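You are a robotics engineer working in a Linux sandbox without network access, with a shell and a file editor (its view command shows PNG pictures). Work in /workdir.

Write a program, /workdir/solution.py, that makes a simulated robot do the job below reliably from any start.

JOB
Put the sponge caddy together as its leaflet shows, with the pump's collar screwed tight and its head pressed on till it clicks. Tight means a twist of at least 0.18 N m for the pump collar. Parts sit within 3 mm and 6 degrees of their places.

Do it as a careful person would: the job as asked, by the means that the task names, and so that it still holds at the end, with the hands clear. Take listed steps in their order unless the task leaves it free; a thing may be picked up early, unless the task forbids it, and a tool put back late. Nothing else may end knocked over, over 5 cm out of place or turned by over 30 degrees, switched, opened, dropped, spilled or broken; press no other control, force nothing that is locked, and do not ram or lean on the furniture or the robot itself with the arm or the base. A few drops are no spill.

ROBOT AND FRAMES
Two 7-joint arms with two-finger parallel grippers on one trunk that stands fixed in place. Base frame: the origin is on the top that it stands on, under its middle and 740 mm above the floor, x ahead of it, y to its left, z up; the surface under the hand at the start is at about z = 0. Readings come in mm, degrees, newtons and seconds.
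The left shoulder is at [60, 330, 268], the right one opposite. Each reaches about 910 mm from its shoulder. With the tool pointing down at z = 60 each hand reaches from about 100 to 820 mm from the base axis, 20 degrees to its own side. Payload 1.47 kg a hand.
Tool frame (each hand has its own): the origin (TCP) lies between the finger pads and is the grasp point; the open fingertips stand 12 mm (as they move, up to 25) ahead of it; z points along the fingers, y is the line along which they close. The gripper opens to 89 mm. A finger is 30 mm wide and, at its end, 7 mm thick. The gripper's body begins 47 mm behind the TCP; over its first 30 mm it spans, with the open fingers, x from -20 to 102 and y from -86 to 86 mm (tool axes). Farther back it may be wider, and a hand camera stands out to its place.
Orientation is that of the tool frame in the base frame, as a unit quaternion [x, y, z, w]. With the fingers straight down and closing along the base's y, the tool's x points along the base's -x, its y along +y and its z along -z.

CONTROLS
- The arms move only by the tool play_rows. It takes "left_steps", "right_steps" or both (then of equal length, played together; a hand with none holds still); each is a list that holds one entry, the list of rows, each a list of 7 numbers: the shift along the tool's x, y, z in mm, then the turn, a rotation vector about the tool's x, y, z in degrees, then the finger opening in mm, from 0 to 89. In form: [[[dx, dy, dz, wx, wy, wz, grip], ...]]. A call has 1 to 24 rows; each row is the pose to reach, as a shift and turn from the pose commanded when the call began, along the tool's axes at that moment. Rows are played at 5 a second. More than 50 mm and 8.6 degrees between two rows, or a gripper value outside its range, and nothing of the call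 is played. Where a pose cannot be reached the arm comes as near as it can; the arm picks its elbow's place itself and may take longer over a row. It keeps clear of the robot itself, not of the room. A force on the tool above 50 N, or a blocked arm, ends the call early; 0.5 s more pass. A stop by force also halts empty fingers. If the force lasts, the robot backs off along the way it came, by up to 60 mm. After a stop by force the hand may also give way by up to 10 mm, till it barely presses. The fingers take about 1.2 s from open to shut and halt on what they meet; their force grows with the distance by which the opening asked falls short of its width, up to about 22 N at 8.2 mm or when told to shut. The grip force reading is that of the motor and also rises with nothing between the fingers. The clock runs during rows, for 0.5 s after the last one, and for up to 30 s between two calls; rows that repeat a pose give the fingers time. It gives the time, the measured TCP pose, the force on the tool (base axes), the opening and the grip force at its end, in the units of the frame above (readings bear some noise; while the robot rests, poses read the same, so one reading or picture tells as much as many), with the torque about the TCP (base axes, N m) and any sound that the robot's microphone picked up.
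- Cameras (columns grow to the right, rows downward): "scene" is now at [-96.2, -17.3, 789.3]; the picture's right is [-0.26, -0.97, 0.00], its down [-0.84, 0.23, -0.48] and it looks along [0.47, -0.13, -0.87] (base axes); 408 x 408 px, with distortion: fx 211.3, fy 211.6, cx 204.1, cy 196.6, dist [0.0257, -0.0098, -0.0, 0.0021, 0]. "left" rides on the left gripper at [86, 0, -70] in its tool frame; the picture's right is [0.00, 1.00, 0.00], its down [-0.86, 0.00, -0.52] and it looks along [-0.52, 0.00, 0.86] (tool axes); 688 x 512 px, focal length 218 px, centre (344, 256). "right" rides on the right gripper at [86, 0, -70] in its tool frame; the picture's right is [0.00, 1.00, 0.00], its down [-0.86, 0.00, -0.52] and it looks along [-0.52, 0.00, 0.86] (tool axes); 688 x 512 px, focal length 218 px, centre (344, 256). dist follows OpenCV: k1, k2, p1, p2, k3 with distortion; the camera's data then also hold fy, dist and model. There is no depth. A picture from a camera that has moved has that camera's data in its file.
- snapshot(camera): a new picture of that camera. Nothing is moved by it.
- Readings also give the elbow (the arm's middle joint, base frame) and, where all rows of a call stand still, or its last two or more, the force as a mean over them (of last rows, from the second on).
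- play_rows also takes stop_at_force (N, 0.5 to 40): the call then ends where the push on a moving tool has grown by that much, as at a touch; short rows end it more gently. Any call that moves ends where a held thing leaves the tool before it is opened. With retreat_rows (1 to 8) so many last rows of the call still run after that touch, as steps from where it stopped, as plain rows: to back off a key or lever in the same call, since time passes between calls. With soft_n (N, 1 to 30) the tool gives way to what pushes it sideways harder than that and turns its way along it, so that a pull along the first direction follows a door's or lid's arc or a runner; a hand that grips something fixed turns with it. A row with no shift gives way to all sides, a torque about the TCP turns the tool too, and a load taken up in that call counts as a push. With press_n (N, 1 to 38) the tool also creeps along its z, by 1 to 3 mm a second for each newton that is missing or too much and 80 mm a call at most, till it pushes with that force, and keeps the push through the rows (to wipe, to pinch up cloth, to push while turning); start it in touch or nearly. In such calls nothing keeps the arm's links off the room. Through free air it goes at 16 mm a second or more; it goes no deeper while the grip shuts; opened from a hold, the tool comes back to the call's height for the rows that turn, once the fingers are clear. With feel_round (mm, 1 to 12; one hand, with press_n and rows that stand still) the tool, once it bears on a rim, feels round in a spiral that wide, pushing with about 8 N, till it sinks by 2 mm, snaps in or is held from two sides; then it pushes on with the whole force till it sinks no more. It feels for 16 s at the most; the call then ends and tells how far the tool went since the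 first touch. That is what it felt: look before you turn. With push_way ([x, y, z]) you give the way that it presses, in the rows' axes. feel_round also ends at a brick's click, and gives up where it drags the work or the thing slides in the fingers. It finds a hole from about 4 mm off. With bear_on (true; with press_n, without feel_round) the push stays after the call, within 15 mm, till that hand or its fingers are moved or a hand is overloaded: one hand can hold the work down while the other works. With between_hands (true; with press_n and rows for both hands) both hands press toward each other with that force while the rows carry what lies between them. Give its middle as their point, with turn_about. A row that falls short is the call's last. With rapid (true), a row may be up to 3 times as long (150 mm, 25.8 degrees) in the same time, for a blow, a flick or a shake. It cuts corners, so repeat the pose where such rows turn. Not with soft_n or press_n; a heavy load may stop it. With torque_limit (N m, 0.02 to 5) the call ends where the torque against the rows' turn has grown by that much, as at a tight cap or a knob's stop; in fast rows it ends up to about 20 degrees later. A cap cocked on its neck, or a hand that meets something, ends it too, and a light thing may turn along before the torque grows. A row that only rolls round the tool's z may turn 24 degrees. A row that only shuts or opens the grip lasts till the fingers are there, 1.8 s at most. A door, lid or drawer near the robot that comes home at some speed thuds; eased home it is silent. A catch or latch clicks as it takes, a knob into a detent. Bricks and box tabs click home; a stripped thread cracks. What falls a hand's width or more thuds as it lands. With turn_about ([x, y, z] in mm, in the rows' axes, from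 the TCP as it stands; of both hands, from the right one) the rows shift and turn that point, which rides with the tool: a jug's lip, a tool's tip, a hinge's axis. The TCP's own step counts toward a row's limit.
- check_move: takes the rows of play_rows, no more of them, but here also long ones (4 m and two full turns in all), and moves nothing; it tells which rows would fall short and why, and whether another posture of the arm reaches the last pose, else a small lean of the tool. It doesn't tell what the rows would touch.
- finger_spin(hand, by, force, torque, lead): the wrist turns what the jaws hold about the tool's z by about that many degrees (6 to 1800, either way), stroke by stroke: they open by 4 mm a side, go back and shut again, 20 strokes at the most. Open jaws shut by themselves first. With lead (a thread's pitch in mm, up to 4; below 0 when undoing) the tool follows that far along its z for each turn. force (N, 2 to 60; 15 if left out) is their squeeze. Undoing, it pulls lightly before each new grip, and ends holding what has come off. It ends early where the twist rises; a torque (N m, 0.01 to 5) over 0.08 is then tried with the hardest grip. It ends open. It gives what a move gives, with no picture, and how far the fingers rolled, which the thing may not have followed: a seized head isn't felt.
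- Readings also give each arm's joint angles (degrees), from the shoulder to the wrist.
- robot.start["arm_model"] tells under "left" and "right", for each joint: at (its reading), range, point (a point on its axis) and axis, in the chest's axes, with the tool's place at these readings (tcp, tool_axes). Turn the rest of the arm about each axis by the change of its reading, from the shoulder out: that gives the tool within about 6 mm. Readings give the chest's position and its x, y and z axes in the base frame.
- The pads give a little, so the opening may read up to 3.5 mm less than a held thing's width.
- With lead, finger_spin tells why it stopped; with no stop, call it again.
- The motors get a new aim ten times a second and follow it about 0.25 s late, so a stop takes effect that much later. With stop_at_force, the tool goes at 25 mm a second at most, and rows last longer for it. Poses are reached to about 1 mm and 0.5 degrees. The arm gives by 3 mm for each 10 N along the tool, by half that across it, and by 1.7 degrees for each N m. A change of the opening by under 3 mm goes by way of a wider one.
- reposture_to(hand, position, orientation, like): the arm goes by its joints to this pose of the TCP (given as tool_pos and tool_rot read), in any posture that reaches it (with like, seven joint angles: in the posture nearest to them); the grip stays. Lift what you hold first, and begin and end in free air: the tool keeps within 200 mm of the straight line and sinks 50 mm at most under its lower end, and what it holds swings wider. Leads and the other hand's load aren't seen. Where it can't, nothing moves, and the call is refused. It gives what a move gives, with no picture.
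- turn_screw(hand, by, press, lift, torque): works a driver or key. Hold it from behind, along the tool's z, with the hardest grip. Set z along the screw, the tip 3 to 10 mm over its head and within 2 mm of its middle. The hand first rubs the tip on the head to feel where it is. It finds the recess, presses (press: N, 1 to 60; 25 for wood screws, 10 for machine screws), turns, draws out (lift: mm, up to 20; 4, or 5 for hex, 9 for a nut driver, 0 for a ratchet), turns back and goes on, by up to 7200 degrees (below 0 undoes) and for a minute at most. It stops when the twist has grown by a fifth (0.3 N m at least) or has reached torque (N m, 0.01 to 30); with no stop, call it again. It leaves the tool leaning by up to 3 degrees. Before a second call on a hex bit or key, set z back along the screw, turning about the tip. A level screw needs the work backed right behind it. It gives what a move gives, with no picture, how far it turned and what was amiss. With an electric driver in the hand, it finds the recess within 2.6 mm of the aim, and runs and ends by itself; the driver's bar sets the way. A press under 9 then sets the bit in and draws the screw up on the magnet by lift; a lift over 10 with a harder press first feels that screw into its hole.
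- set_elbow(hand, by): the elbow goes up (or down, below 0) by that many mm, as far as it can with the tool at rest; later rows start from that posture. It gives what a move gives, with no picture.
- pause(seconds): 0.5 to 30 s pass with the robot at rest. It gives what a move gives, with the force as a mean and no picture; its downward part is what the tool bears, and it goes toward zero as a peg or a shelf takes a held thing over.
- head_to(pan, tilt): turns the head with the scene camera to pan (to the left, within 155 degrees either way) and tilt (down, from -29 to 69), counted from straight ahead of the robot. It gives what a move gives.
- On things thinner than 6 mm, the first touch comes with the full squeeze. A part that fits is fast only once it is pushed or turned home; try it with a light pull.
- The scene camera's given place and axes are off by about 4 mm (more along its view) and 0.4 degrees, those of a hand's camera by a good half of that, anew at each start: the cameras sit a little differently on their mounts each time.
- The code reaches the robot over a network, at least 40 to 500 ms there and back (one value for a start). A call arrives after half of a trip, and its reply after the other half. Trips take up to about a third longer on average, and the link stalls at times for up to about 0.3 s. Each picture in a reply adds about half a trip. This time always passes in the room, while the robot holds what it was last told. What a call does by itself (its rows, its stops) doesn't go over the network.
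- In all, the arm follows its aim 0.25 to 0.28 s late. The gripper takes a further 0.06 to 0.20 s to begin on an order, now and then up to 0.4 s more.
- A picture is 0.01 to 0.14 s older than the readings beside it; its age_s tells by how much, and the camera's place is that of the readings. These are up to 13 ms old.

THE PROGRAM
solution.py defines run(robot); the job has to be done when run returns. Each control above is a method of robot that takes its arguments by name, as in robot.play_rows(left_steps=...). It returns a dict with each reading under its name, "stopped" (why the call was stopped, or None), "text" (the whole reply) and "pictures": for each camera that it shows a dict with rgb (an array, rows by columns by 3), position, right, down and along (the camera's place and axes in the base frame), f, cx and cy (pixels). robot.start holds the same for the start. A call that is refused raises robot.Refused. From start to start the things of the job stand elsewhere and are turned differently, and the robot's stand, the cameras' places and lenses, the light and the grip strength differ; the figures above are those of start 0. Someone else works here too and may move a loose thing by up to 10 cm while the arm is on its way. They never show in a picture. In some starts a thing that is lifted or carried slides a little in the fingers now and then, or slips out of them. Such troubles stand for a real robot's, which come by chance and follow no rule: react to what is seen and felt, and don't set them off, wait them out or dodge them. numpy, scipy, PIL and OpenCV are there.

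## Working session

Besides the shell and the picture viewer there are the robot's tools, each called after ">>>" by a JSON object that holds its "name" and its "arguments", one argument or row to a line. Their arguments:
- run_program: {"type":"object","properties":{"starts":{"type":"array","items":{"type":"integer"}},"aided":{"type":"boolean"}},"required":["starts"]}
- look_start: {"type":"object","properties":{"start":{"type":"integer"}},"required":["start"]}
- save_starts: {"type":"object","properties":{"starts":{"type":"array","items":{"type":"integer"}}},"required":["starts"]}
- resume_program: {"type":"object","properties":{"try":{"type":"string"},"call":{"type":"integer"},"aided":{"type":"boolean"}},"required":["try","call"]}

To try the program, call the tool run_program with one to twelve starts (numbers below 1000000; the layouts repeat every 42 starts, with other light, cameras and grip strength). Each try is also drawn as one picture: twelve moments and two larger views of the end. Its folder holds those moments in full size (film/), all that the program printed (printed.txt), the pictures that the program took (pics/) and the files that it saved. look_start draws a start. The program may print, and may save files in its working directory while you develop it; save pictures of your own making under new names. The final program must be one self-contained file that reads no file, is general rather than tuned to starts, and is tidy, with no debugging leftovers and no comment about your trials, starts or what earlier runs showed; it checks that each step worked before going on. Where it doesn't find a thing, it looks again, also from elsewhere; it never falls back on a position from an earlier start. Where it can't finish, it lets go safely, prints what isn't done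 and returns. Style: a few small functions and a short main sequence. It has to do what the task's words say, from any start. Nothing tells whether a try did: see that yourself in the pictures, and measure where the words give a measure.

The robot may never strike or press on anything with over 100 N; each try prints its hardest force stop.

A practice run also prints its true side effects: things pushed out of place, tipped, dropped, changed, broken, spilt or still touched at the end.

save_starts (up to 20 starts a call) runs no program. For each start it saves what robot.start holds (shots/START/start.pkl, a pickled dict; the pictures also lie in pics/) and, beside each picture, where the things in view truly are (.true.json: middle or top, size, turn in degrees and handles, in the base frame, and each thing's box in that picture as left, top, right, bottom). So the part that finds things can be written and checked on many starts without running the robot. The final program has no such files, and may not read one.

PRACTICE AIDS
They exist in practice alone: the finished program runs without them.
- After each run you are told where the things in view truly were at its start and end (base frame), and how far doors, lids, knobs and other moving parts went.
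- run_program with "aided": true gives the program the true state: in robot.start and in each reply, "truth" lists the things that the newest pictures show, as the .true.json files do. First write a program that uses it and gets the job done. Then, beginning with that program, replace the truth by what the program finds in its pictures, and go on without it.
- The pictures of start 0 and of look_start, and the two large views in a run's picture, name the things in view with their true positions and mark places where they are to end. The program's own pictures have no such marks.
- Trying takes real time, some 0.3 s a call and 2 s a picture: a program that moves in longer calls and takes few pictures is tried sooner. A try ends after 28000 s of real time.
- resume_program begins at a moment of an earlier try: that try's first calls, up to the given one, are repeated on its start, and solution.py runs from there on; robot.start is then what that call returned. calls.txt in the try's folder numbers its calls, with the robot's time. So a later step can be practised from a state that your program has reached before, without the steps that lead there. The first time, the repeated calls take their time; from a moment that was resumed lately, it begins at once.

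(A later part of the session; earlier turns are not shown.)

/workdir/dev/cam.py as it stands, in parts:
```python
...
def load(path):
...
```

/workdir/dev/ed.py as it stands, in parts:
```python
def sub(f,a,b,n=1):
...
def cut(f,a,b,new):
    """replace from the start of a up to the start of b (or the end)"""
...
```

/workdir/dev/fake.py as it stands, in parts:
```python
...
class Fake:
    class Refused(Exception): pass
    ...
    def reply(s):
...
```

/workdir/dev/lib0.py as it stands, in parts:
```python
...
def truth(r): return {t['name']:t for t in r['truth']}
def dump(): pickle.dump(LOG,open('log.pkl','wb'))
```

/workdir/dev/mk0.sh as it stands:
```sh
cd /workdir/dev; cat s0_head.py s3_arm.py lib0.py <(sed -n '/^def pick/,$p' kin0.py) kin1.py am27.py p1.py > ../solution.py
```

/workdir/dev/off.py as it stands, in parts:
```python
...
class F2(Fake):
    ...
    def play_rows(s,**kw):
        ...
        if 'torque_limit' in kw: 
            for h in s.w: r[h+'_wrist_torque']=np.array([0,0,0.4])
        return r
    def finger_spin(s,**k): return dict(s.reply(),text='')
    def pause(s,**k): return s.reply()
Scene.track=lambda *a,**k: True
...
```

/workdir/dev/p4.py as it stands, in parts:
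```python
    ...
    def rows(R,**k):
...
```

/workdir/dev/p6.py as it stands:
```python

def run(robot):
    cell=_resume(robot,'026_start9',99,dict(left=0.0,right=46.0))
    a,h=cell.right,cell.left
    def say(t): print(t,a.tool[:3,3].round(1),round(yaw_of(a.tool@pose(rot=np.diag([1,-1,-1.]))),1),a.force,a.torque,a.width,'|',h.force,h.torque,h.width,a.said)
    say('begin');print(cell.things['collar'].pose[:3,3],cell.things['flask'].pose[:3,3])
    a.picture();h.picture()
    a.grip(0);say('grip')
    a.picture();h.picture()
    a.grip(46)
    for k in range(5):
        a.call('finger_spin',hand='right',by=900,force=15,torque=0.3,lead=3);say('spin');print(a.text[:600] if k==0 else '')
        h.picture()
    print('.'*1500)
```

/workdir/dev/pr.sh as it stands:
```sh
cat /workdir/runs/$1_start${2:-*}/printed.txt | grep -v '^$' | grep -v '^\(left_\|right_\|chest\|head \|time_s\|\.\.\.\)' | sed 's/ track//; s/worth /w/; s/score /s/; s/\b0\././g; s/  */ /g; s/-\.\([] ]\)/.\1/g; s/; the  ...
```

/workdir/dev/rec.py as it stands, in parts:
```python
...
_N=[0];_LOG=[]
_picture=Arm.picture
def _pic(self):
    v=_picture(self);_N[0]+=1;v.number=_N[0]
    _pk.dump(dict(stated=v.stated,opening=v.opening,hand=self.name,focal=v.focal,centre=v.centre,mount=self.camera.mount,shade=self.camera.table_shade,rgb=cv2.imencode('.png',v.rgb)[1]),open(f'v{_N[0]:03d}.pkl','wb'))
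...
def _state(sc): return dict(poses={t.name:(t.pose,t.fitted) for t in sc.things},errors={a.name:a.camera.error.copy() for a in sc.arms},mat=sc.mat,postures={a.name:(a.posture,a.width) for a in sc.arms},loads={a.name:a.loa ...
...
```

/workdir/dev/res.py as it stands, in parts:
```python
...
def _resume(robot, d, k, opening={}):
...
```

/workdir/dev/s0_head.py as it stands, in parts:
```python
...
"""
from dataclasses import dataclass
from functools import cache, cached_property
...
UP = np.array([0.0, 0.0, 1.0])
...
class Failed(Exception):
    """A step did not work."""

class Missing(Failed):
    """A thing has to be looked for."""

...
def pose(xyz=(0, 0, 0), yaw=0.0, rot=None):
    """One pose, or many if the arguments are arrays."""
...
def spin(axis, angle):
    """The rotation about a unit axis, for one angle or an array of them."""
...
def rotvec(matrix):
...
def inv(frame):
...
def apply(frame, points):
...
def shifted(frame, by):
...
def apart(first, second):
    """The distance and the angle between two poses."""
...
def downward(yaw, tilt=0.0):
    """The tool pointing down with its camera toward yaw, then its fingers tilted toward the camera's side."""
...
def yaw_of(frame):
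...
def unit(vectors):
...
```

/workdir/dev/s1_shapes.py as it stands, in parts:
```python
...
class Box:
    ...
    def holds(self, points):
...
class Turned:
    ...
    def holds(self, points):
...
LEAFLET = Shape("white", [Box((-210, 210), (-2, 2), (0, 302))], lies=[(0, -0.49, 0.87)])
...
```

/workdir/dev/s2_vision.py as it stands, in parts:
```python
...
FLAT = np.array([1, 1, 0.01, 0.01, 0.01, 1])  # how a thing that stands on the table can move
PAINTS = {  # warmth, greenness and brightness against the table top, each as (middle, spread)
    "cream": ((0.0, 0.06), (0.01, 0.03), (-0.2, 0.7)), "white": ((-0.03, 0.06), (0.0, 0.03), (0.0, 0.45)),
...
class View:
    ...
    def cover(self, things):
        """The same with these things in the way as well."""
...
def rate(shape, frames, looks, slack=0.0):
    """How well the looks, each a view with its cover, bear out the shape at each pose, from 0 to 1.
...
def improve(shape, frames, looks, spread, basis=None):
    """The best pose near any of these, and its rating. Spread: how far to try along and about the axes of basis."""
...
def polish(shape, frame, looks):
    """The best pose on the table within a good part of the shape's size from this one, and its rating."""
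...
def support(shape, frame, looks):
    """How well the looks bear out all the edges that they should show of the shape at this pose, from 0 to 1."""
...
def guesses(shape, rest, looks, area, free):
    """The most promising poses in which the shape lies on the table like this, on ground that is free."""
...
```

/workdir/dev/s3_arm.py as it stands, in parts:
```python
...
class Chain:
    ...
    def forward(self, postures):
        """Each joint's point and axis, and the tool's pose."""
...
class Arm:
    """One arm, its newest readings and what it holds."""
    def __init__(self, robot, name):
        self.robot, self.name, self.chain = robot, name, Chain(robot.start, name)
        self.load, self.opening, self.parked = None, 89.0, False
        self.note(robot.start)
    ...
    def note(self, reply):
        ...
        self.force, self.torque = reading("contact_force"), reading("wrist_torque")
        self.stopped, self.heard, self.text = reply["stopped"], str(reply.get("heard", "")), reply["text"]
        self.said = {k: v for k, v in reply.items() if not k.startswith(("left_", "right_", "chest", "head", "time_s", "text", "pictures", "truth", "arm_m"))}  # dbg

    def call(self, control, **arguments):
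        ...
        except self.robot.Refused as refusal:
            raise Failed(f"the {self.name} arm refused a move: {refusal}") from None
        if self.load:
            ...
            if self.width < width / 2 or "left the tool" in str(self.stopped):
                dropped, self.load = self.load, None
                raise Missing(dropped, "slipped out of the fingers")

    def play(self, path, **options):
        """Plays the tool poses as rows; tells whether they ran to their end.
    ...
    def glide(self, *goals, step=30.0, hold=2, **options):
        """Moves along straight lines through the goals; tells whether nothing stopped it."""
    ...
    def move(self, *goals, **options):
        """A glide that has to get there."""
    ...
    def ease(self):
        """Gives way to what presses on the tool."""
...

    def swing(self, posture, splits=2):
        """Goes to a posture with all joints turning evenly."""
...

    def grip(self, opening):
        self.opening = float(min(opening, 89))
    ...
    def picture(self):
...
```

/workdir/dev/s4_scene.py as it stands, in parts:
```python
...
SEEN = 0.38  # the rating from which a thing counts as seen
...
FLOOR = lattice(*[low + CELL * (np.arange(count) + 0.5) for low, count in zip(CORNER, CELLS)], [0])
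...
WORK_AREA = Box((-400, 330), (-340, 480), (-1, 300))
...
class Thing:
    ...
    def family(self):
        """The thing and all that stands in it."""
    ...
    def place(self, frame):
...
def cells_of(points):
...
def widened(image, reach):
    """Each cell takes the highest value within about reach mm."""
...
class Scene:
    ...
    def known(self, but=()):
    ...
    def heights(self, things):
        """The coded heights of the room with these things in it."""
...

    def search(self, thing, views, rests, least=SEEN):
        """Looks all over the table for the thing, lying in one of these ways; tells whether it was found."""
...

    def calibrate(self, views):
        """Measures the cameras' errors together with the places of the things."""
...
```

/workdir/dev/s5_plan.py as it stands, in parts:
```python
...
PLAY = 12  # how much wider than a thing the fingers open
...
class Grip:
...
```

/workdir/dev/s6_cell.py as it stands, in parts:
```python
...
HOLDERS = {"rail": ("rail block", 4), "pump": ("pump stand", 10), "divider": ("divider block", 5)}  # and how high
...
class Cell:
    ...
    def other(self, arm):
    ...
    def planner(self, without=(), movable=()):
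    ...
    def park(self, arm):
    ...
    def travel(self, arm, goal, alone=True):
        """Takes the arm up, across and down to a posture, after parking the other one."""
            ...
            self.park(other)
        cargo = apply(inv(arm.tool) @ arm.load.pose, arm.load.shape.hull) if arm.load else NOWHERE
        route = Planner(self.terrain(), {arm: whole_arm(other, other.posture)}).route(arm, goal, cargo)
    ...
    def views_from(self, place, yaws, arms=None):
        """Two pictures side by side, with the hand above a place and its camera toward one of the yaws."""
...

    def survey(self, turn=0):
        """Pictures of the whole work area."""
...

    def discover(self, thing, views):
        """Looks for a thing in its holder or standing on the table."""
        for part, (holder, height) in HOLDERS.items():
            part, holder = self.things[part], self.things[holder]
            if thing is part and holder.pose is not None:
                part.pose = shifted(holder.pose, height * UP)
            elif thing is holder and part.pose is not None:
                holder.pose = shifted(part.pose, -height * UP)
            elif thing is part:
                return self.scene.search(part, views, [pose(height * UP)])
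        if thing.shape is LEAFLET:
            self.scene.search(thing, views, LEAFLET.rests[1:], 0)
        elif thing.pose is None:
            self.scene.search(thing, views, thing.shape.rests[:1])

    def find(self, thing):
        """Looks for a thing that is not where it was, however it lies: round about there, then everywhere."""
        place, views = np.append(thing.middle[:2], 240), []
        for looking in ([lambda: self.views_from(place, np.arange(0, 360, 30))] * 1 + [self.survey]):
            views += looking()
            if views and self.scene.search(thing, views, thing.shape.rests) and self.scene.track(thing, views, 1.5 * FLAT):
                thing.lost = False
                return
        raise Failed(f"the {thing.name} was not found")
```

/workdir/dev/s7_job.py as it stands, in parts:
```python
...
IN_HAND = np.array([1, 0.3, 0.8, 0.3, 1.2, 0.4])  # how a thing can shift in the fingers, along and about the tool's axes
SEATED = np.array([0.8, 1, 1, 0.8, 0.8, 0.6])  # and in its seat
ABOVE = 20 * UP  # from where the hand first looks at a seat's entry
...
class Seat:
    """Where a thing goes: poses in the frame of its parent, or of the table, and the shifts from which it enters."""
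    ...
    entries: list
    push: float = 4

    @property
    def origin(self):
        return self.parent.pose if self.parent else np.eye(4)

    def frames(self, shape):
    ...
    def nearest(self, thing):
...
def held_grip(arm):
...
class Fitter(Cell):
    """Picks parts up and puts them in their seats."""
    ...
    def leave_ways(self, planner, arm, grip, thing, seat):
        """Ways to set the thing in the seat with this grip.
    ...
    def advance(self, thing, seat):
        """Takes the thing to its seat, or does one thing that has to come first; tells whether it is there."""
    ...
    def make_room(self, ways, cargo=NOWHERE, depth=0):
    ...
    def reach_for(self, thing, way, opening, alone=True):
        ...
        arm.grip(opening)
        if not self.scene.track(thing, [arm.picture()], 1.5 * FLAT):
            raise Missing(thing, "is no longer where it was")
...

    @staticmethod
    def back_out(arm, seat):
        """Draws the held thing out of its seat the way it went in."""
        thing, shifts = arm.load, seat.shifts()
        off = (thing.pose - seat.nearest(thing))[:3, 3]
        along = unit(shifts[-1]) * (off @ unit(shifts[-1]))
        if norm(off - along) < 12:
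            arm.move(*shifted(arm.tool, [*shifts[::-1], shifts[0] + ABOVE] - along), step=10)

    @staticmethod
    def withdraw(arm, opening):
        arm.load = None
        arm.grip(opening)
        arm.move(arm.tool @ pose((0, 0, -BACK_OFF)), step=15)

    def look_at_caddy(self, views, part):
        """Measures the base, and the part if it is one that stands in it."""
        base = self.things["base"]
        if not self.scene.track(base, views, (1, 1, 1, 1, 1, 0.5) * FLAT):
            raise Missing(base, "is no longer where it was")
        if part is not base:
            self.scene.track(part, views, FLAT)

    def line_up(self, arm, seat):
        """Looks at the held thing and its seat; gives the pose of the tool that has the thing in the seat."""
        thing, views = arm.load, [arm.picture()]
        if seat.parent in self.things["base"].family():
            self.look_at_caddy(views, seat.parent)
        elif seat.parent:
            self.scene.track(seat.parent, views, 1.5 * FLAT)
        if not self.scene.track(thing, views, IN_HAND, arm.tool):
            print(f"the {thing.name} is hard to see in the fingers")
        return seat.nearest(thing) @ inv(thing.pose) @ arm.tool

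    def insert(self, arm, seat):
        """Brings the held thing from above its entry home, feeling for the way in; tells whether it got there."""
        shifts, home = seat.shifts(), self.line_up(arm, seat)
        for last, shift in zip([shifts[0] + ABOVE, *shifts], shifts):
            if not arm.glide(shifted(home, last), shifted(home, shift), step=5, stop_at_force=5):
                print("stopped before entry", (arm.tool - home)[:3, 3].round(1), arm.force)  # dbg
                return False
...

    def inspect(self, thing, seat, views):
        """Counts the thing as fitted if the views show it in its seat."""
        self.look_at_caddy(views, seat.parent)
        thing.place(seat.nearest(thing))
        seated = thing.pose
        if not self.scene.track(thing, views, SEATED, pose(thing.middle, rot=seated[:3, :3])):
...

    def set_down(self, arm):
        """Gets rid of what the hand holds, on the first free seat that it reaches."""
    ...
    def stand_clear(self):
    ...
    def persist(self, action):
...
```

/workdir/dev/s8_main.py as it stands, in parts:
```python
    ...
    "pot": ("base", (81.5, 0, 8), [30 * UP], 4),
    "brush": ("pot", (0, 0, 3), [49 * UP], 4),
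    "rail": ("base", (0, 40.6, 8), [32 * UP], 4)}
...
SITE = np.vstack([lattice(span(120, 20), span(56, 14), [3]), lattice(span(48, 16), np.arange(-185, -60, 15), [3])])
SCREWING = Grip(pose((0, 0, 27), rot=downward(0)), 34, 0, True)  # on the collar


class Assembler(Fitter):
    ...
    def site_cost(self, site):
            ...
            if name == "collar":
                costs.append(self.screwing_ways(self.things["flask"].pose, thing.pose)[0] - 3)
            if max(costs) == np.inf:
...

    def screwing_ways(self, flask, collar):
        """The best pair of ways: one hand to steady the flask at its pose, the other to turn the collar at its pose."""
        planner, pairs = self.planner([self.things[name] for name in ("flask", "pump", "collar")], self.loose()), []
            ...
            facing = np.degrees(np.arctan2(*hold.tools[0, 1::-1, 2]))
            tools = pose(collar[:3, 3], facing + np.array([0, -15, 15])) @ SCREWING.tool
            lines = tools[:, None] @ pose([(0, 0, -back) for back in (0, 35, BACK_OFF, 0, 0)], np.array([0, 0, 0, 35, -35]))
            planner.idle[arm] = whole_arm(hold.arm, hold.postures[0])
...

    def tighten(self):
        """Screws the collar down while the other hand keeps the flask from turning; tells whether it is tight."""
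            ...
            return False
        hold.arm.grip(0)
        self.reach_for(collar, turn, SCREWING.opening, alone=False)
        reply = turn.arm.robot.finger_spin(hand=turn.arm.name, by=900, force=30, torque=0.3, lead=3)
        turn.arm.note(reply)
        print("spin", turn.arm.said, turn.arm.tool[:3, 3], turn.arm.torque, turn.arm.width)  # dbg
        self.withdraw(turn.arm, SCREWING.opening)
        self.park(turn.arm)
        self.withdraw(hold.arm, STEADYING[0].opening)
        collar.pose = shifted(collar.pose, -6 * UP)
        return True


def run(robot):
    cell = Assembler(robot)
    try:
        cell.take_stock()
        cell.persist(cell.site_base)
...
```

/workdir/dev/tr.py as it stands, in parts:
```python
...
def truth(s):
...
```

```bash
cd /workdir/dev; python - <<'EOF'
from ed import *
sub('s0_head.py','''class Missing(Failed):''','''class Refused(Failed):
    """The robot did not take a call."""


class Missing(Failed):''')
sub('s3_arm.py','raise Failed(f"the {self.name} arm refused','raise Refused(f"the {self.name} arm refused')
sub('s3_arm.py','''                dropped, self.load = self.load, None
''','''                dropped, self.load = self.load, None
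                self.grip(width + 10)
''')
cut('s3_arm.py','    def swing(','    def grip(','''    def swing(self, posture):
        """Goes to a posture with all joints turning evenly; where the robot refuses that, it first goes a bit by rows."""
        goal = self.chain.forward(posture)[2]
        for share in (0.2, 0.3, 0.5, 1):
            if np.abs(posture - self.posture).max() < 2:
                return
            try:
                self.call("reposture_to", hand=self.name, position=goal[:3, 3].tolist(), like=posture.tolist(),
                          orientation=Rotation.from_matrix(goal[:3, :3]).as_quat().tolist())
                break
            except Refused:
                print("   refused", self.posture.round(), posture.round())  # dbg
                part = np.linspace(0, share, int(20 * share) + 1)[1:, None] * (posture - self.posture)
                self.move(*self.chain.forward(self.posture + part)[2])
        if self.stopped:
            raise Failed(f"the {self.name} arm was stopped: {self.stopped}")

''')
cut('s4_scene.py','    def search(','    def calibrate(','''    def search(self, thing, views, rests, least=SEEN, hints=(), unsure=()):
        """Looks for the thing all over the table, lying in one of these ways, and near the poses hints.

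        Tells whether it was found. The things unsure may have moved too."""
        others, points = self.known([*thing.family(), *unsure]), FLOOR[WORK_AREA.holds(self.on_mat)]
        looks = [(view, view.cover(others)) for view in views]
        area = [np.arange(low, high, 5) for low, high in zip(points.min(0)[:2], points.max(0)[:2])]
        taken = cv2.erode(widened(self.heights(others), 10), np.ones((7, 7))).ravel() > 0
        free = ~taken & WORK_AREA.holds(self.on_mat)
        starts = [guesses(thing.shape, rest, looks, area, lambda spots: free[cells_of(spots)]) for rest in rests]
        found = [polish(thing.shape, improve(thing.shape, frames, looks, 3 * FLAT)[0], looks)
                 for frames in starts if len(frames)]
        found += [improve(thing.shape, np.array(hints), looks, np.full(6, reach)) for reach in (2, 5, 10) if len(hints)]
        frame, score = max(found, key=lambda entry: entry[1], default=(None, 0))
        print("search", thing.name, round(score, 2), frame is None or frame[:3, 2:].T.round(1).tolist())  # dbg
        if score < least:
            return False
        thing.place(max(frame, frame @ pose(yaw=180), key=lambda option: support(thing.shape, option, looks)))
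        return True

    def track(self, thing, views, spread, basis=None):
        """Measures the thing where it is; false if the views show that it is not there.

        It should be off by no more than spread, along and about the axes of basis. A pose farther off is taken
        only if it fits much better."""
        looks, expected, found = self.looks(thing, views), thing.pose, []
        basis = pose(thing.middle) if basis is None else basis
        worth = rate(thing.shape, expected[None], looks)[1][0]
        print("  track", thing.name, f"worth {worth:.2f}", end=" ")  # dbg
        if worth < 0.15:
            print()  # dbg
            return True
        for scale, handicap in ((0, 1), (2, 1.25), (6, 1.35)):
            if not found or worth > 0.3 and max(fit for fit, _ in found) < 0.72 / handicap:
                thing.place(improve(thing.shape, expected[None], looks, scale * spread, basis)[0] if scale else expected)
                fit = measure({thing: looks}, {thing: (max(scale, 1) * spread, basis)}, (1.5, 1, 0.7, 0.5, 0.5))
                found.append((fit / handicap, thing.pose))
        fit, frame = max(found, key=lambda entry: entry[0])
        score = rate(thing.shape, frame[None], looks)[0][0] * (worth + 0.1) / worth
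        self.last = fit, score, [entry[0] for entry in found]  # dbg
        print(np.round([entry[0] for entry in found], 2), f"score {score:.2f}", (inv(basis) @ frame @ inv(expected) @ basis)[:3, 3].round(1), rotvec((inv(basis) @ frame @ inv(expected) @ basis)[:3, :3]).round(1), "" if score + fit > 2 * SEEN else "UNSEEN")  # dbg
        seen = score + fit > 2 * SEEN
        thing.place(frame if seen else expected)
        return seen

''')
cut('s6_cell.py','    def discover(',None,'''    def discover(self, thing, views):
        """Looks for a thing in its holder or standing on the table."""
        for part, (holder, height) in HOLDERS.items():
            part, holder = self.things[part], self.things[holder]
            if thing is part and holder.pose is not None:
                part.pose = shifted(holder.pose, height * UP)
            elif thing is holder and part.pose is not None:
                holder.pose = shifted(part.pose, -height * UP)
            elif thing is part:
                return self.scene.search(part, views, [pose(height * UP)])
        if thing.shape is LEAFLET:
            self.scene.search(thing, views, LEAFLET.rests[1:], 0)
        elif thing.pose is None:
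            self.scene.search(thing, views, thing.shape.rests[:1])

    def find(self, thing):
        """Looks for a thing that is not where it was, however it lies: round about there, then everywhere."""
        views, rests, hints, unsure = self.views_of(thing.middle, 240), thing.shape.rests, [], []
        if thing.seat and thing.seat.parent:
            hints = shifted(thing.seat.nearest(thing), np.linspace(0, thing.seat.shifts()[-1], 5))
        if thing.name in HOLDERS:
            holder, height = self.things[HOLDERS[thing.name][0]], HOLDERS[thing.name][1]
            rests, unsure = [pose(height * UP), *rests[1:]], [holder]
        for turn, least in ((None, 0.5), (0, SEEN), (180, SEEN)):
            views += [] if turn is None else self.survey(turn)
            if views and self.scene.search(thing, views, rests, least, hints, unsure) and self.measure(thing, views):
                thing.lost = False
                if unsure and thing.upright and thing.pose[2, 3] < height + 2:
                    holder.pose = shifted(thing.pose, -height * UP)
                return
        raise Failed(f"the {thing.name} was not found")

    def measure(self, thing, views):
        """Tracks a thing that no hand holds."""
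        lowest = apply(thing.pose, thing.shape.hull)[:, 2].min()
        return self.scene.track(thing, views, 1.5 * FLAT if lowest < 1.5 else RAISED, pose(thing.middle * (1, 1, 0) + lowest * UP))
''')
sub('s6_cell.py','''    def survey(''','''    def views_of(self, point, height):
        return self.views_from(np.append(point[:2], height), np.arange(0, 360, 30))

    def survey(''')
sub('s2_vision.py','''PAINTS = {''','''RAISED = np.array([1, 1, 0.4, 0.6, 0.6, 1])  # and one that stands in or on another
PAINTS = {''')
# job
sub('s7_job.py','SEATED = np.array([0.8, 1, 1, 0.8, 0.8, 0.6])  # and in its seat','SEATED = np.array([0.7, 0.9, 1, 0.8, 0.8, 0.6])  # and in its seat, about its foot\nNEARLY = 6  # a thing that stops so near to its seat is let go, and then looked at')
sub('s7_job.py','''    push: float = 4
''','''    push: float = 4

    @property
    def clicks(self):
        return self.push > 10
''')
sub('s7_job.py','if not self.scene.track(thing, [arm.picture()], 1.5 * FLAT):','if not self.measure(thing, [arm.picture()]):')
sub('s7_job.py','''            self.scene.track(seat.parent, views, 1.5 * FLAT)
''','''            self.measure(seat.parent, views)
''')
cut('s7_job.py','    def insert(','    def set_down(','''    def insert(self, arm, seat, feel):
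        """Brings the held thing from above its entry home, feeling round for the way in; tells whether it got there."""
        shifts, home = seat.shifts(), self.line_up(arm, seat)
        for last, shift in zip([shifts[0] + ABOVE, *shifts], shifts):
            if not arm.glide(shifted(home, last), shifted(home, shift), step=5, stop_at_force=5):
                print("stopped before entry", (arm.tool - home)[:3, 3].round(1), arm.force)  # dbg
                return False
            home = self.line_up(arm, seat)
        outward = unit(shifts[-1])
        arm.glide(shifted(home, shifts[-1]))
        arm.heard = ""
        for reach in (feel, feel + 1.5, 0):
            arm.glide(shifted(home, -outward * (3 + 0.45 * seat.push)), step=4, stop_at_force=seat.push)
            left = (arm.tool - home)[:3, 3] @ outward
            print("insert", arm.load.name, (arm.tool - home)[:3, 3].round(1), arm.force, bool(arm.stopped), arm.heard)  # dbg
            if ("snap" in arm.heard if seat.clicks else left < NEARLY):
                return True
            if not reach or not seat.parent:
                return False
            arm.play(arm.aim[None], press_n=seat.push + 1, feel_round=reach, push_way=(-outward @ arm.aim[:3, :3]).tolist())
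            print("felt", (arm.tool - home)[:3, 3].round(1), arm.force, arm.heard, str(arm.stopped)[:12])  # dbg
            home = shifted(arm.tool, -outward * ((arm.tool - home)[:3, 3] @ outward))

    def put(self, arm, seat):
        """Sets the held thing in the seat, lets go and looks at it."""
        thing, grip = arm.load, held_grip(arm)
        thing.seat = seat
        ways = self.leave_ways(self.planner(), arm, grip, thing, seat)
        if not ways:
            raise Failed(f"the {thing.name} cannot be set there with this grip")
        self.travel(arm, ways[0].postures[-1])
        for feel in (2, 3, 5):
            if self.insert(arm, seat, feel):
                break
            self.back_out(arm, seat)
        else:
            raise Failed(f"the {thing.name} does not go in")
        arm.ease()
        self.withdraw(arm, grip.opening)
        thing.place(seat.nearest(thing))
        thing.moves += 1
        if seat.parent in self.things["base"].family():
            if not seat.clicks:
                self.inspect(arm, thing, seat)
            thing.fitted = True
            seat.parent.contents += (thing,)
        elif not self.measure(thing, [arm.picture()]):
            raise Missing(thing, "did not stay where it was set down")

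    def inspect(self, arm, thing, seat):
        """Makes sure that the thing is in its seat; if one picture leaves a doubt, more are taken."""
        views = []
        for looking in (lambda: [arm.picture()], lambda: self.views_of(thing.middle, thing.middle[2] + 140)):
            views += looking()
            self.look_at_caddy(views, seat.parent)
            thing.place(seat.nearest(thing))
            seated = thing.pose
            seen = self.scene.track(thing, views, SEATED, seated)
            if seen and np.all(np.less(apart(seated, thing.pose), (2.7, 4.5))):
                return thing.place(seated)
        raise Failed(f"the {thing.name} does not sit right") if seen else Missing(thing, "is not seen in its seat")

''')
sub('s3_arm.py','''        self.stopped, self.heard, self.text = reply["stopped"], str(reply.get("heard", "")), reply["text"]
''','''        self.stopped, self.heard = reply["stopped"], self.heard + str(reply.get("heard", ""))
''')
sub('s3_arm.py','self.load, self.opening, self.parked = None, 89.0, False','self.load, self.opening, self.parked, self.heard = None, 89.0, False, ""')
# main
sub('s8_main.py','"brush": ("pot", (0, 0, 3), [49 * UP], 4)','"brush": ("pot", (0, 0, 4.3), [48 * UP], 4)')
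sub('s8_main.py','''SCREWING = Grip(pose((0, 0, 27), rot=downward(0)), 34, 0, True)  # on the collar
''','''SCREWING = Grip(pose((0, 0, 129), rot=downward(0)), 34, 0, True)  # on the collar, from the flask's foot
STROKE = 36  # how far the hand rolls to either side
TIGHT = 0.25  # N m
SCREWED_DOWN = (0, 0, 77)  # the tight collar's place on the pump
''')
sub('s8_main.py','costs.append(self.screwing_ways(self.things["flask"].pose, thing.pose)[0] - 3)','costs.append(self.screwing_ways(self.things["flask"].pose)[0] - 3)')
sub('s8_main.py','''    def screwing_ways(self, flask, collar):
        """The best pair of ways: one hand to steady the flask at its pose, the other to turn the collar at its pose."""''','''    def screwing_ways(self, flask):
        """The best pair of ways: one hand to steady the flask at this pose, the other to turn the collar."""''')
sub('s8_main.py','pose(collar[:3, 3], facing','pose(flask[:3, 3], facing')
sub('s8_main.py','np.array([0, 0, 0, 35, -35]))','STROKE * np.array([0, 0, 0, 1, -1]))')
cut('s8_main.py','    def tighten(','def run(','''    @staticmethod
    def screw(arm):
        """Turns the collar stroke by stroke until it is tight. The light grip slips before the thread can strip."""
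        middle = arm.tool
        for _ in range(16):
            arm.move(middle @ pose(yaw=-STROKE))
            idle = arm.torque[2]
            arm.grip(SCREWING.width - 5)
            if not arm.glide(middle @ pose((0, 0, 1.5), STROKE), torque_limit=TIGHT):
                print("  stop", arm.stopped, arm.torque)  # dbg
                arm.glide(arm.tool @ pose(yaw=4), hold=3)
            twist = arm.torque[2] - idle
            print("  stroke", round(twist, 2), (inv(middle) @ arm.tool)[:3, 3].round(1), round(yaw_of(inv(middle) @ arm.tool)), arm.force, arm.width, arm.heard)  # dbg
            arm.grip(SCREWING.opening)
            if abs(twist) > TIGHT:
                return True
        return False

    def tighten(self):
        """Screws the collar down while the other hand keeps the flask from turning; tells whether it is tight."""
        flask, collar = self.things["flask"], self.things["collar"]
        cost, hold, turn = self.screwing_ways(flask.pose)
        if not hold:
            raise Failed("the two hands do not both get to the flask")
        print("screw", round(cost, 1), hold.arm.name, hold.postures[0].round(), turn.postures[0].round(), hold.blockers)  # dbg
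        if not self.make_room([hold, turn]) or not self.reach_for(flask, hold, STEADYING[0].opening):
            return False
        with self.steadying(hold.arm):
            if not self.reach_for(collar, turn, SCREWING.opening, alone=False):
                return False
            tight = self.screw(turn.arm)
            turn.arm.move(turn.arm.tool @ pose(yaw=yaw_of(inv(turn.arm.tool) @ turn.tools[0])))
            self.withdraw(turn.arm, SCREWING.opening)
            self.inspect(turn.arm, collar, Seat(self.things["pump"], [pose(SCREWED_DOWN)], [UP]))
        return tight

    @contextmanager
    def steadying(self, arm):
        """Has the arm hold what is between its fingers, and let go again whatever happens."""
        arm.grip(0)
        try:
            yield
            self.park(self.other(arm))
        finally:
            self.withdraw(arm, STEADYING[0].opening)


''')
sub('s0_head.py','from dataclasses import','from contextlib import contextmanager\nfrom dataclasses import')
EOF
grep -n "arm.text\|\.text" s*.py
```

```text
(no output)
```

```bash
cd /workdir/dev; python - <<'EOF'
from ed import *
sub('s0_head.py','from contextlib import contextmanager\n','')
cut('s8_main.py','        with self.steadying(','def run(','''        try:
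            hold.arm.grip(0)
            turn.tools = shifted(turn.tools, (collar.pose - turn.tools[0])[:3, 3] * (1, 1, 0))
            if not self.reach_for(collar, turn, SCREWING.opening, alone=False):
                return False
            tight = self.screw(turn.arm)
            self.withdraw(turn.arm, SCREWING.opening)
            views = [turn.arm.picture()]
            self.park(turn.arm)
        finally:
            self.withdraw(hold.arm, STEADYING[0].opening)
        self.inspect(collar, Seat(self.things["pump"], [pose(SCREWED_DOWN)], [UP]), views)
        return tight


''')
sub('s8_main.py','''            if abs(twist) > TIGHT:
                return True
        return False
''','''            if abs(twist) > TIGHT:
                break
        arm.move(middle)
        return abs(twist) > TIGHT
''')
sub('s7_job.py','self.inspect(arm, thing, seat)','self.inspect(thing, seat, [arm.picture()])')
cut('s7_job.py','    def inspect(','            self.look_at_caddy(views, seat.parent)\n            thing.place','''    def inspect(self, thing, seat, views):
        """Makes sure that the thing is in its seat; if the views leave a doubt, more are taken."""
        for doubt in (False, True):
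            views = views + (self.views_of(thing.middle, thing.middle[2] + 140) if doubt else [])
''')
sub('s6_cell.py','''        cargo = apply(inv(arm.tool) @ arm.load.pose''','''        if not arm.load and arm.opening < arm.width - 3:
            arm.grip(arm.width + PLAY)
        cargo = apply(inv(arm.tool) @ arm.load.pose''')
# recorder: checkpoints
open('rec.py','a').write('''
_persist=Fitter.persist
_C=[0]
def _ps(self,action):
    _C[0]+=1;e=_state(self.scene);e['openings']={a.name:a.opening for a in self.arms}
    _pk.dump(dict(after=e),open(f'step{_C[0]}.pkl','wb'));_pk.dump(self.left.robot.start,open('start.pkl','wb')) if _C[0]==1 else 0
    print('checkpoint',_C[0],'call',_CALLS[0])
    return _persist(self,action)
Fitter.persist=_ps
_CALLS=[0];_call=Arm.call
def _cl(self,control,**k):
    _CALLS[0]+=1
    try: return _call(self,control,**k)
    except Refused: _CALLS[0]-=1;raise
Arm.call=_cl
''')
sub('rec.py','v=_picture(self);_N[0]+=1;','v=_picture(self);_CALLS[0]+=1;_N[0]+=1;')
open('p6.py','w').write('''

def run(robot):
    cell=_resume(robot,'026_start9',99,dict(left=0.0,right=46.0))
    a,h=cell.right,cell.left
    print(cell.screw(a))
    cell.withdraw(a,46);views=[a.picture()];cell.park(a);cell.withdraw(h,68)
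    try:
        cell.inspect(cell.things['collar'], Seat(cell.things["pump"], [pose(SCREWED_DOWN)], [UP]), views)
        for name in list(LEAFLET_STEPS)[6:]:
            print("=====", name)
            cell.persist(lambda: cell.advance(cell.things[name], cell.seat(name)))
    except Failed as t: print('NOT DONE',t)
    cell.stand_clear()
    print('.'*1500)
''')
sub('off.py',"    def finger_spin(s,**k): return dict(s.reply(),text='')\n","")
sub('off.py',"""            for h in s.w: r[h+'_wrist_torque']=np.array([0,0,0.4])
""","""            for h in s.w: r[h+'_wrist_torque']=np.array([0,0,0.4])
        r['heard']='snap'
""")
EOF
bash mk.sh rec.py res.py p6.py; python off.py 3
```

```text
3 ok  37s 379 maxcost 3.1 ['SITES7', 'MOVED', '>head']
```

>>> {"name": "resume_program", "arguments": {
  "try": "026_start9",
  "call": 293
}}

```text
start 9: the program ran to its end; ended at 916 s after 140 calls; force stops 0; side effects: none; picture: runs/028_start9/film.png
truly, at the start (base frame, mm): caddy base middle [352.0, -225.0, 27.0], turned 129.0 degrees; drip pan middle [284.0, -454.0, 11.0], turned -6.0 degrees; drain grid middle [421.0, -418.0, 16.0], turned -93.0 degrees; sponge divider middle [523.0, -428.0, 30.0], turned -73.0 degrees; soap flask middle [260.0, -37.0, 56.0], turned -168.0 degrees; pump unit middle [538.0, -46.0, 76.0], turned -89.0 degrees; brush pot middle [388.0, -6.0, 24.0], turned -70.0 degrees; knob brush middle [522.0, 76.0, 40.0], turned 51.0 degrees; rail bow middle [517.0, -224.0, 75.0], turned -89.0 degrees; pump collar middle [175.0, -122.0, 10.0], turned -171.0 degrees; pump head middle [162.0, -23.0, 11.0], turned -149.0 degrees; turned pump stand middle [538.0, -46.0, 50.0], turned -89.0 degrees; scrap tray middle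 [305.0, 150.0, 11.0], turned 0.0 degrees; slotted block middle [523.0, -428.0, 11.0], turned -73.0 degrees; long drilled block middle [518.0, -224.0, 17.0], turned -89.0 degrees; leaflet middle [684.0, -259.0, 133.0], turned -91.0 degrees
truly, at the end (base frame, mm): caddy base middle [369.0, -234.0, 27.0], turned -104.0 degrees; drip pan middle [348.0, -227.0, 19.0], turned -104.0 degrees; drain grid middle [369.0, -233.0, 42.0], turned -103.0 degrees; sponge divider middle [362.0, -255.0, 55.0], turned -103.0 degrees; soap flask middle [387.0, -154.0, 64.0], turned 167.0 degrees; pump unit middle [387.0, -154.0, 96.0], turned -96.0 degrees; brush pot middle [349.0, -313.0, 32.0], turned -143.0 degrees; knob brush middle [349.0, -312.0, 52.0], turned 7.0 degrees; rail bow middle [411.0, -244.0, 79.0], turned -104.0 degrees; pump collar middle [387.0, -154.0, 116.0], turned -169.0 degrees; pump head middle [401.0, -154.0, 161.0], turned 3.0 degrees
[ 0.  -0.4 -0.3] [ 0.2 -0.2 -0. ] 
===== rail
checkpoint 4 call 111
plan rail right grip 0.0 cost 1.0 (29, [10, 30, 0, 89, 5, 91, -82], 0) (30, [7, 8, 0, 120, 10, 81, -73], 0)
[27]  track rail worth 0.77 [0.56 0.45] score 0.57 [ 0.1 -0.1 -0. ] [-0.1 -0.1 -0.1] 
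gripped rail 13.4 [0.2 0.1 0.1]
[28]  track base worth 0.62 [0.54 0.27] score 0.63 [ 0.5 -1.   0. ] [ 0.  -0.   0.1] 
[29]  track rail worth 0.69 [0.6] score 0.49 [ 0.1  0.3 -0.3] [-0.  -0.1  0.1] 
[30]  track base worth 0.45 [0.59] score 0.72 [0.  0.1 0. ] [ 0.  -0.  -0.1] 
[31]  track rail worth 0.69 [0.61] score 0.44 [0.1 0.1 0. ] [ 0.1  0.1 -0.1] 
insert rail [0.5 0.5 0.1] [-0.5 -0.2  0.7] True 
[32]  track base worth 0.59 [0.58] score 0.65 [-0.1  0.3  0. ] [-0. -0.  0.] 
[33]  track rail worth 0.77 [0.31 0.39 0.37] score 0.55 [-0.3 -3.9  1.9] [-4.9 -0.4  0. ] 
[34]  track base worth 1.55 [0.6] score 0.64 [ 0.  -0.1  0. ] [ 0. -0. -0.] 
[35]  track rail worth 2.48 [0.23 0.46 0.28] score 0.47 [0.6 0.2 0.5] [-2.8 -0.4 -0.1] 
............................................................................................................................................................................................................................................................................................................................................................................................................................................................................................................................................................................................................................................................................................................................................................................................................................................................................................................................................................................................................................................................................................................................................................................................................................................................................................................................................................................................................................................................................................................................................................
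```

```bash
cd /workdir; bash dev/pr.sh 028 9 150 | head -75
```

```text
 stroke .03 [.4 .5 .2] 36 [.7 .1 3.3] 34.9 
 stroke .02 [.3 . 1. ] 36 [-.4 -1.5 2.5] 35.2 
 stroke -.01 [ .3 -.2 .4] 36 [-1.4 -2. 4. ] 35.2 
 stroke .02 [.3 .3 1.4] 36 [ .2 -.2 .5] 34.5 
 stroke .01 [.2 .3 .6] 36 [ 2.7 -2.1 .9] 35.5 
 stroke .01 [ .2 -.1 1.6] 36 [-.4 -.1 .1] 35.0 
 stroke .02 [ .1 -.6 .2] 36 [-.1 -.6 2.4] 35.3 
 stroke .04 [. -.1 .9] 36 [-1.4 -1. 2.4] 35.1 
 stroke .04 [.7 .2 .2] 36 [-.2 -1.5 3.1] 34.4 
 stroke .08 [-.7 .6 .7] 36 [ 1.2 -1.5 . ] 35.5 
 stop the torque grew by the amount asked
 stroke .36 [-.2 -.4 .1] -21 [-1.2 .7 -1. ] 34.4 
True
[0] base w0.78 [.54 .41] s0.59 [ .1 -.5 . ] [ . . .] 
[1] pump w0.41 [.29 .42 .37] s0.64 [-2.4 1.7 . ] [ . . .] 
[2] collar w0.73 [.63] s0.68 [ .1 -.2 .6] [ .1 .2 . ] 
===== head
checkpoint 1 call 53
plan head left grip .0 cost .8 (0, [72, 5, 0, 151, 0, 24, 103], 0) (0, [56, 24, 0, 93, 0, 62, -123], 0)
[3] head w1.00 [.64] s0.73 [. 1. .] [. . -.5] 
gripped head 26.7 [ .3 .2 -.2]
[4] base w0.69 [.65] s0.73 [-.6 .3 . ] [ . . .] 
[5] pump w0.56 [.54 .43] s0.56 [ . -.2 . ] [. . .] 
[6] head w0.83 [.38 .32 .45] s0.63 [-2. 1.5 -.2] [ 2.4 4. -5.9] 
[7] base w0.66 [.69] s0.72 [-.1 -.2 . ] [ . . .] 
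[8] pump w0.44 [.44 .34 .28] s0.50 [-.2 . . ] [ . . .] 
[9] head w0.77 [.57 .42] s0.59 [ .3 -.4 -.2] [ .1 . .2] 
insert head [ 1.4 -2.3 . ] [-1.2 3. 16.8] False snap
===== pot
checkpoint 2 call 74
plan pot left grip .0 cost .7 (0, [46, 16, 0, 129, 0, 35, 0], 0) (0, [66, 61, 0, 51, 0, 68, -53], 0)
[10] pot w1.00 [.64] s0.70 [-.6 . . ] [. . .] 
gripped pot 50.9 [-.8 .1 -.8]
[11] base w0.42 [.58] s0.55 [. .4 . ] [ . . .1] 
[12] pot w0.84 [.59] s0.69 [-.2 .3 .2] [-.1 -.4 . ] 
[13] base w0.42 [.57 .45] s0.64 [.4 .1 . ] [ . . .] 
[14] pot w0.84 [.61] s0.60 [ .3 . . ] [. -.2 . ] 
insert pot [-.2 . .1] [.9 .8 .7] True 
[15] base w0.55 [.65] s0.71 [-.3 .1 . ] [. . -.1] 
[16] pot w0.80 [.65] s0.70 [ .2 -.3 -.1] [ .4 .4 . ] 
===== brush
checkpoint 3 call 92
plan brush left grip .0 cost .7 (0, [29, 23, 0, 115, 0, 43, 0], 0) (0, [66, 60, 0, 50, 0, 71, 7], 0)
[17] brush w1.00 [.54 .43] s0.60 [-.4 .3 . ] [. . .] 
gripped brush 31.1 [ . -.7 -.4]
[18] base w0.47 [.61] s0.71 [ .5 .2 . ] [. . .] 
[19] pot w0.53 [.6] s0.52 [-.3 -.6 . ] [ . . .] 
[20] brush w0.84 [.34 .39 .29] s0.52 [.8 .3 1.3] [ .8 .5 . ] 
[21] base w0.45 [.62] s0.76 [-.1 .1 . ] [. . .] 
[22] pot w0.50 [.61] s0.57 [-.1 -.3 . ] [ . . .] 
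[23] brush w0.89 [.46 .39 .35] s0.60 [.1 .1 .2] [-.1 -.2 . ] 
insert brush [ .3 -.3 2.9] [ .1 -.4 .7] True 
[24] base w0.67 [.62] s0.74 [-.3 -.3 . ] [. . .] 
[25] pot w0.55 [.59] s0.43 [ .1 -.2 . ] [ . . .] 
[26] brush w0.39 [.6] s0.84 [ . -.4 -.3] [ .2 -.2 . ] 
===== rail
checkpoint 4 call 111
plan rail right grip .0 cost 1.0 (29, [10, 30, 0, 89, 5, 91, -82], 0) (30, [7, 8, 0, 120, 10, 81, -73], 0)
[27] rail w0.77 [.56 .45] s0.57 [ .1 -.1 . ] [-.1 -.1 -.1] 
gripped rail 13.4 [.2 .1 .1]
[28] base w0.62 [.54 .27] s0.63 [ .5 -1. . ] [ . . .1] 
[29] rail w0.69 [.6] s0.49 [ .1 .3 -.3] [. -.1 .1] 
[30] base w0.45 [.59] s0.72 [. .1 . ] [ . . -.1] 
[31] rail w0.69 [.61] s0.44 [.1 .1 . ] [ .1 .1 -.1] 
insert rail [.5 .5 .1] [-.5 -.2 .7] True 
[32] base w0.59 [.58] s0.65 [-.1 .3 . ] [. . .] 
[33] rail w0.77 [.31 .39 .37] s0.55 [-.3 -3.9 1.9] [-4.9 -.4 . ] 
[34] base w1.55 [.6] s0.64 [ . -.1 . ] [ . . .] 
[35] rail w2.48 [.23 .46 .28] s0.47 [.6 .2 .5] [-2.8 -.4 -.1] 
```

View /workdir/runs/028_start9/film.png

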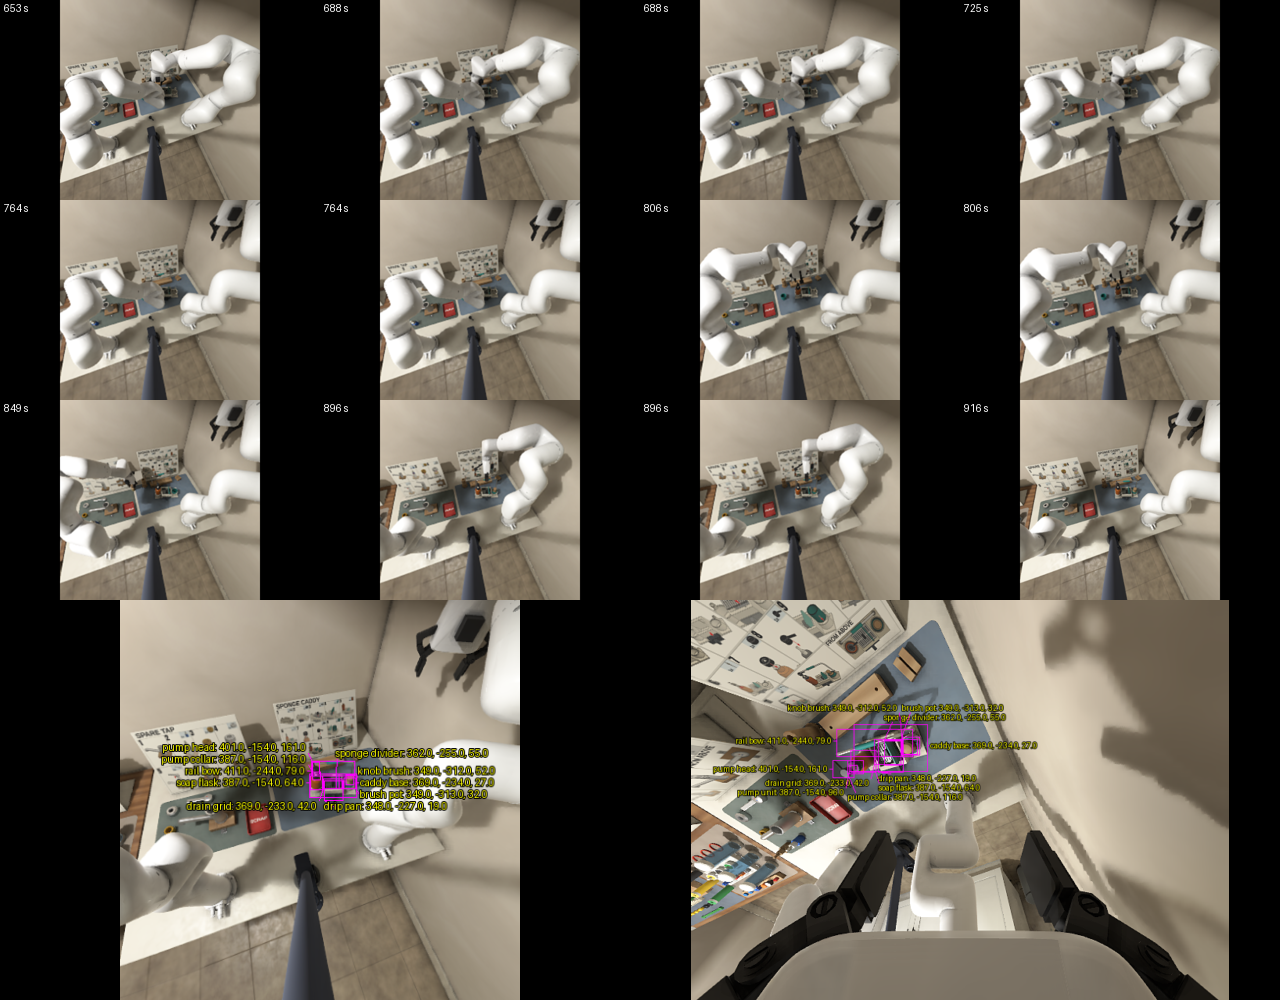

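```bash
cd /workdir/dev
python - <<'EOF'
from dv import *
o=[]
for s in range(42):
    t=tr.truth(s)
    if 'rail bow' in t and 'long drilled block' in t:
        r,b=t['rail bow'],t['long drilled block']
        o.append((spin(UP,-b['yaw'])@(np.array(r['centre'])-b['centre']))[1])
print(np.round(o,1)); print(t['rail bow']); print(t['pump head'])
EOF
ls ../runs/028_start9/film; python - <<'EOF'
import cv2,glob
im=cv2.imread('/workdir/dev/leaf.png');print(im.shape)
EOF
```

```text
[-1.  -1.  -1.  -1.  -1.  -1.  -1.  -1.  -1.  -1.  -1.  -1.  -1.   0.  -1.  -1.  -1.  -1.  -1.  -1.  -1.  -1.  -1.  -1.  -1.  -1.  -1.  -1.  -1.1 -1.  -1.  -1.  -1.
 -1.4 -1.  -1.  -1.  -1. ]
{'name': 'rail bow', 'centre': [520.0, -224.0, 75.0], 'size': [207.0, 14.0, 142.0], 'yaw': -92.0, 'tilt': 1, 'foot_top_z': [4.0, 146.0], 'box': [396, 238, 540, 277]}
{'name': 'pump head', 'centre': [188.0, -195.0, 11.0], 'size': [54.0, 27.0, 21.0], 'yaw': -2.0, 'tilt': 0, 'foot_top_z': [0.0, 21.0], 'box': [522, 0, 535, 18]}
00_653s.png
01_688s.png
02_688s.png
03_725s.png
04_764s.png
05_764s.png
06_806s.png
07_806s.png
08_849s.png
09_896s.png
10_896s.png
11_916s.png
(1250, 1931, 3)
```

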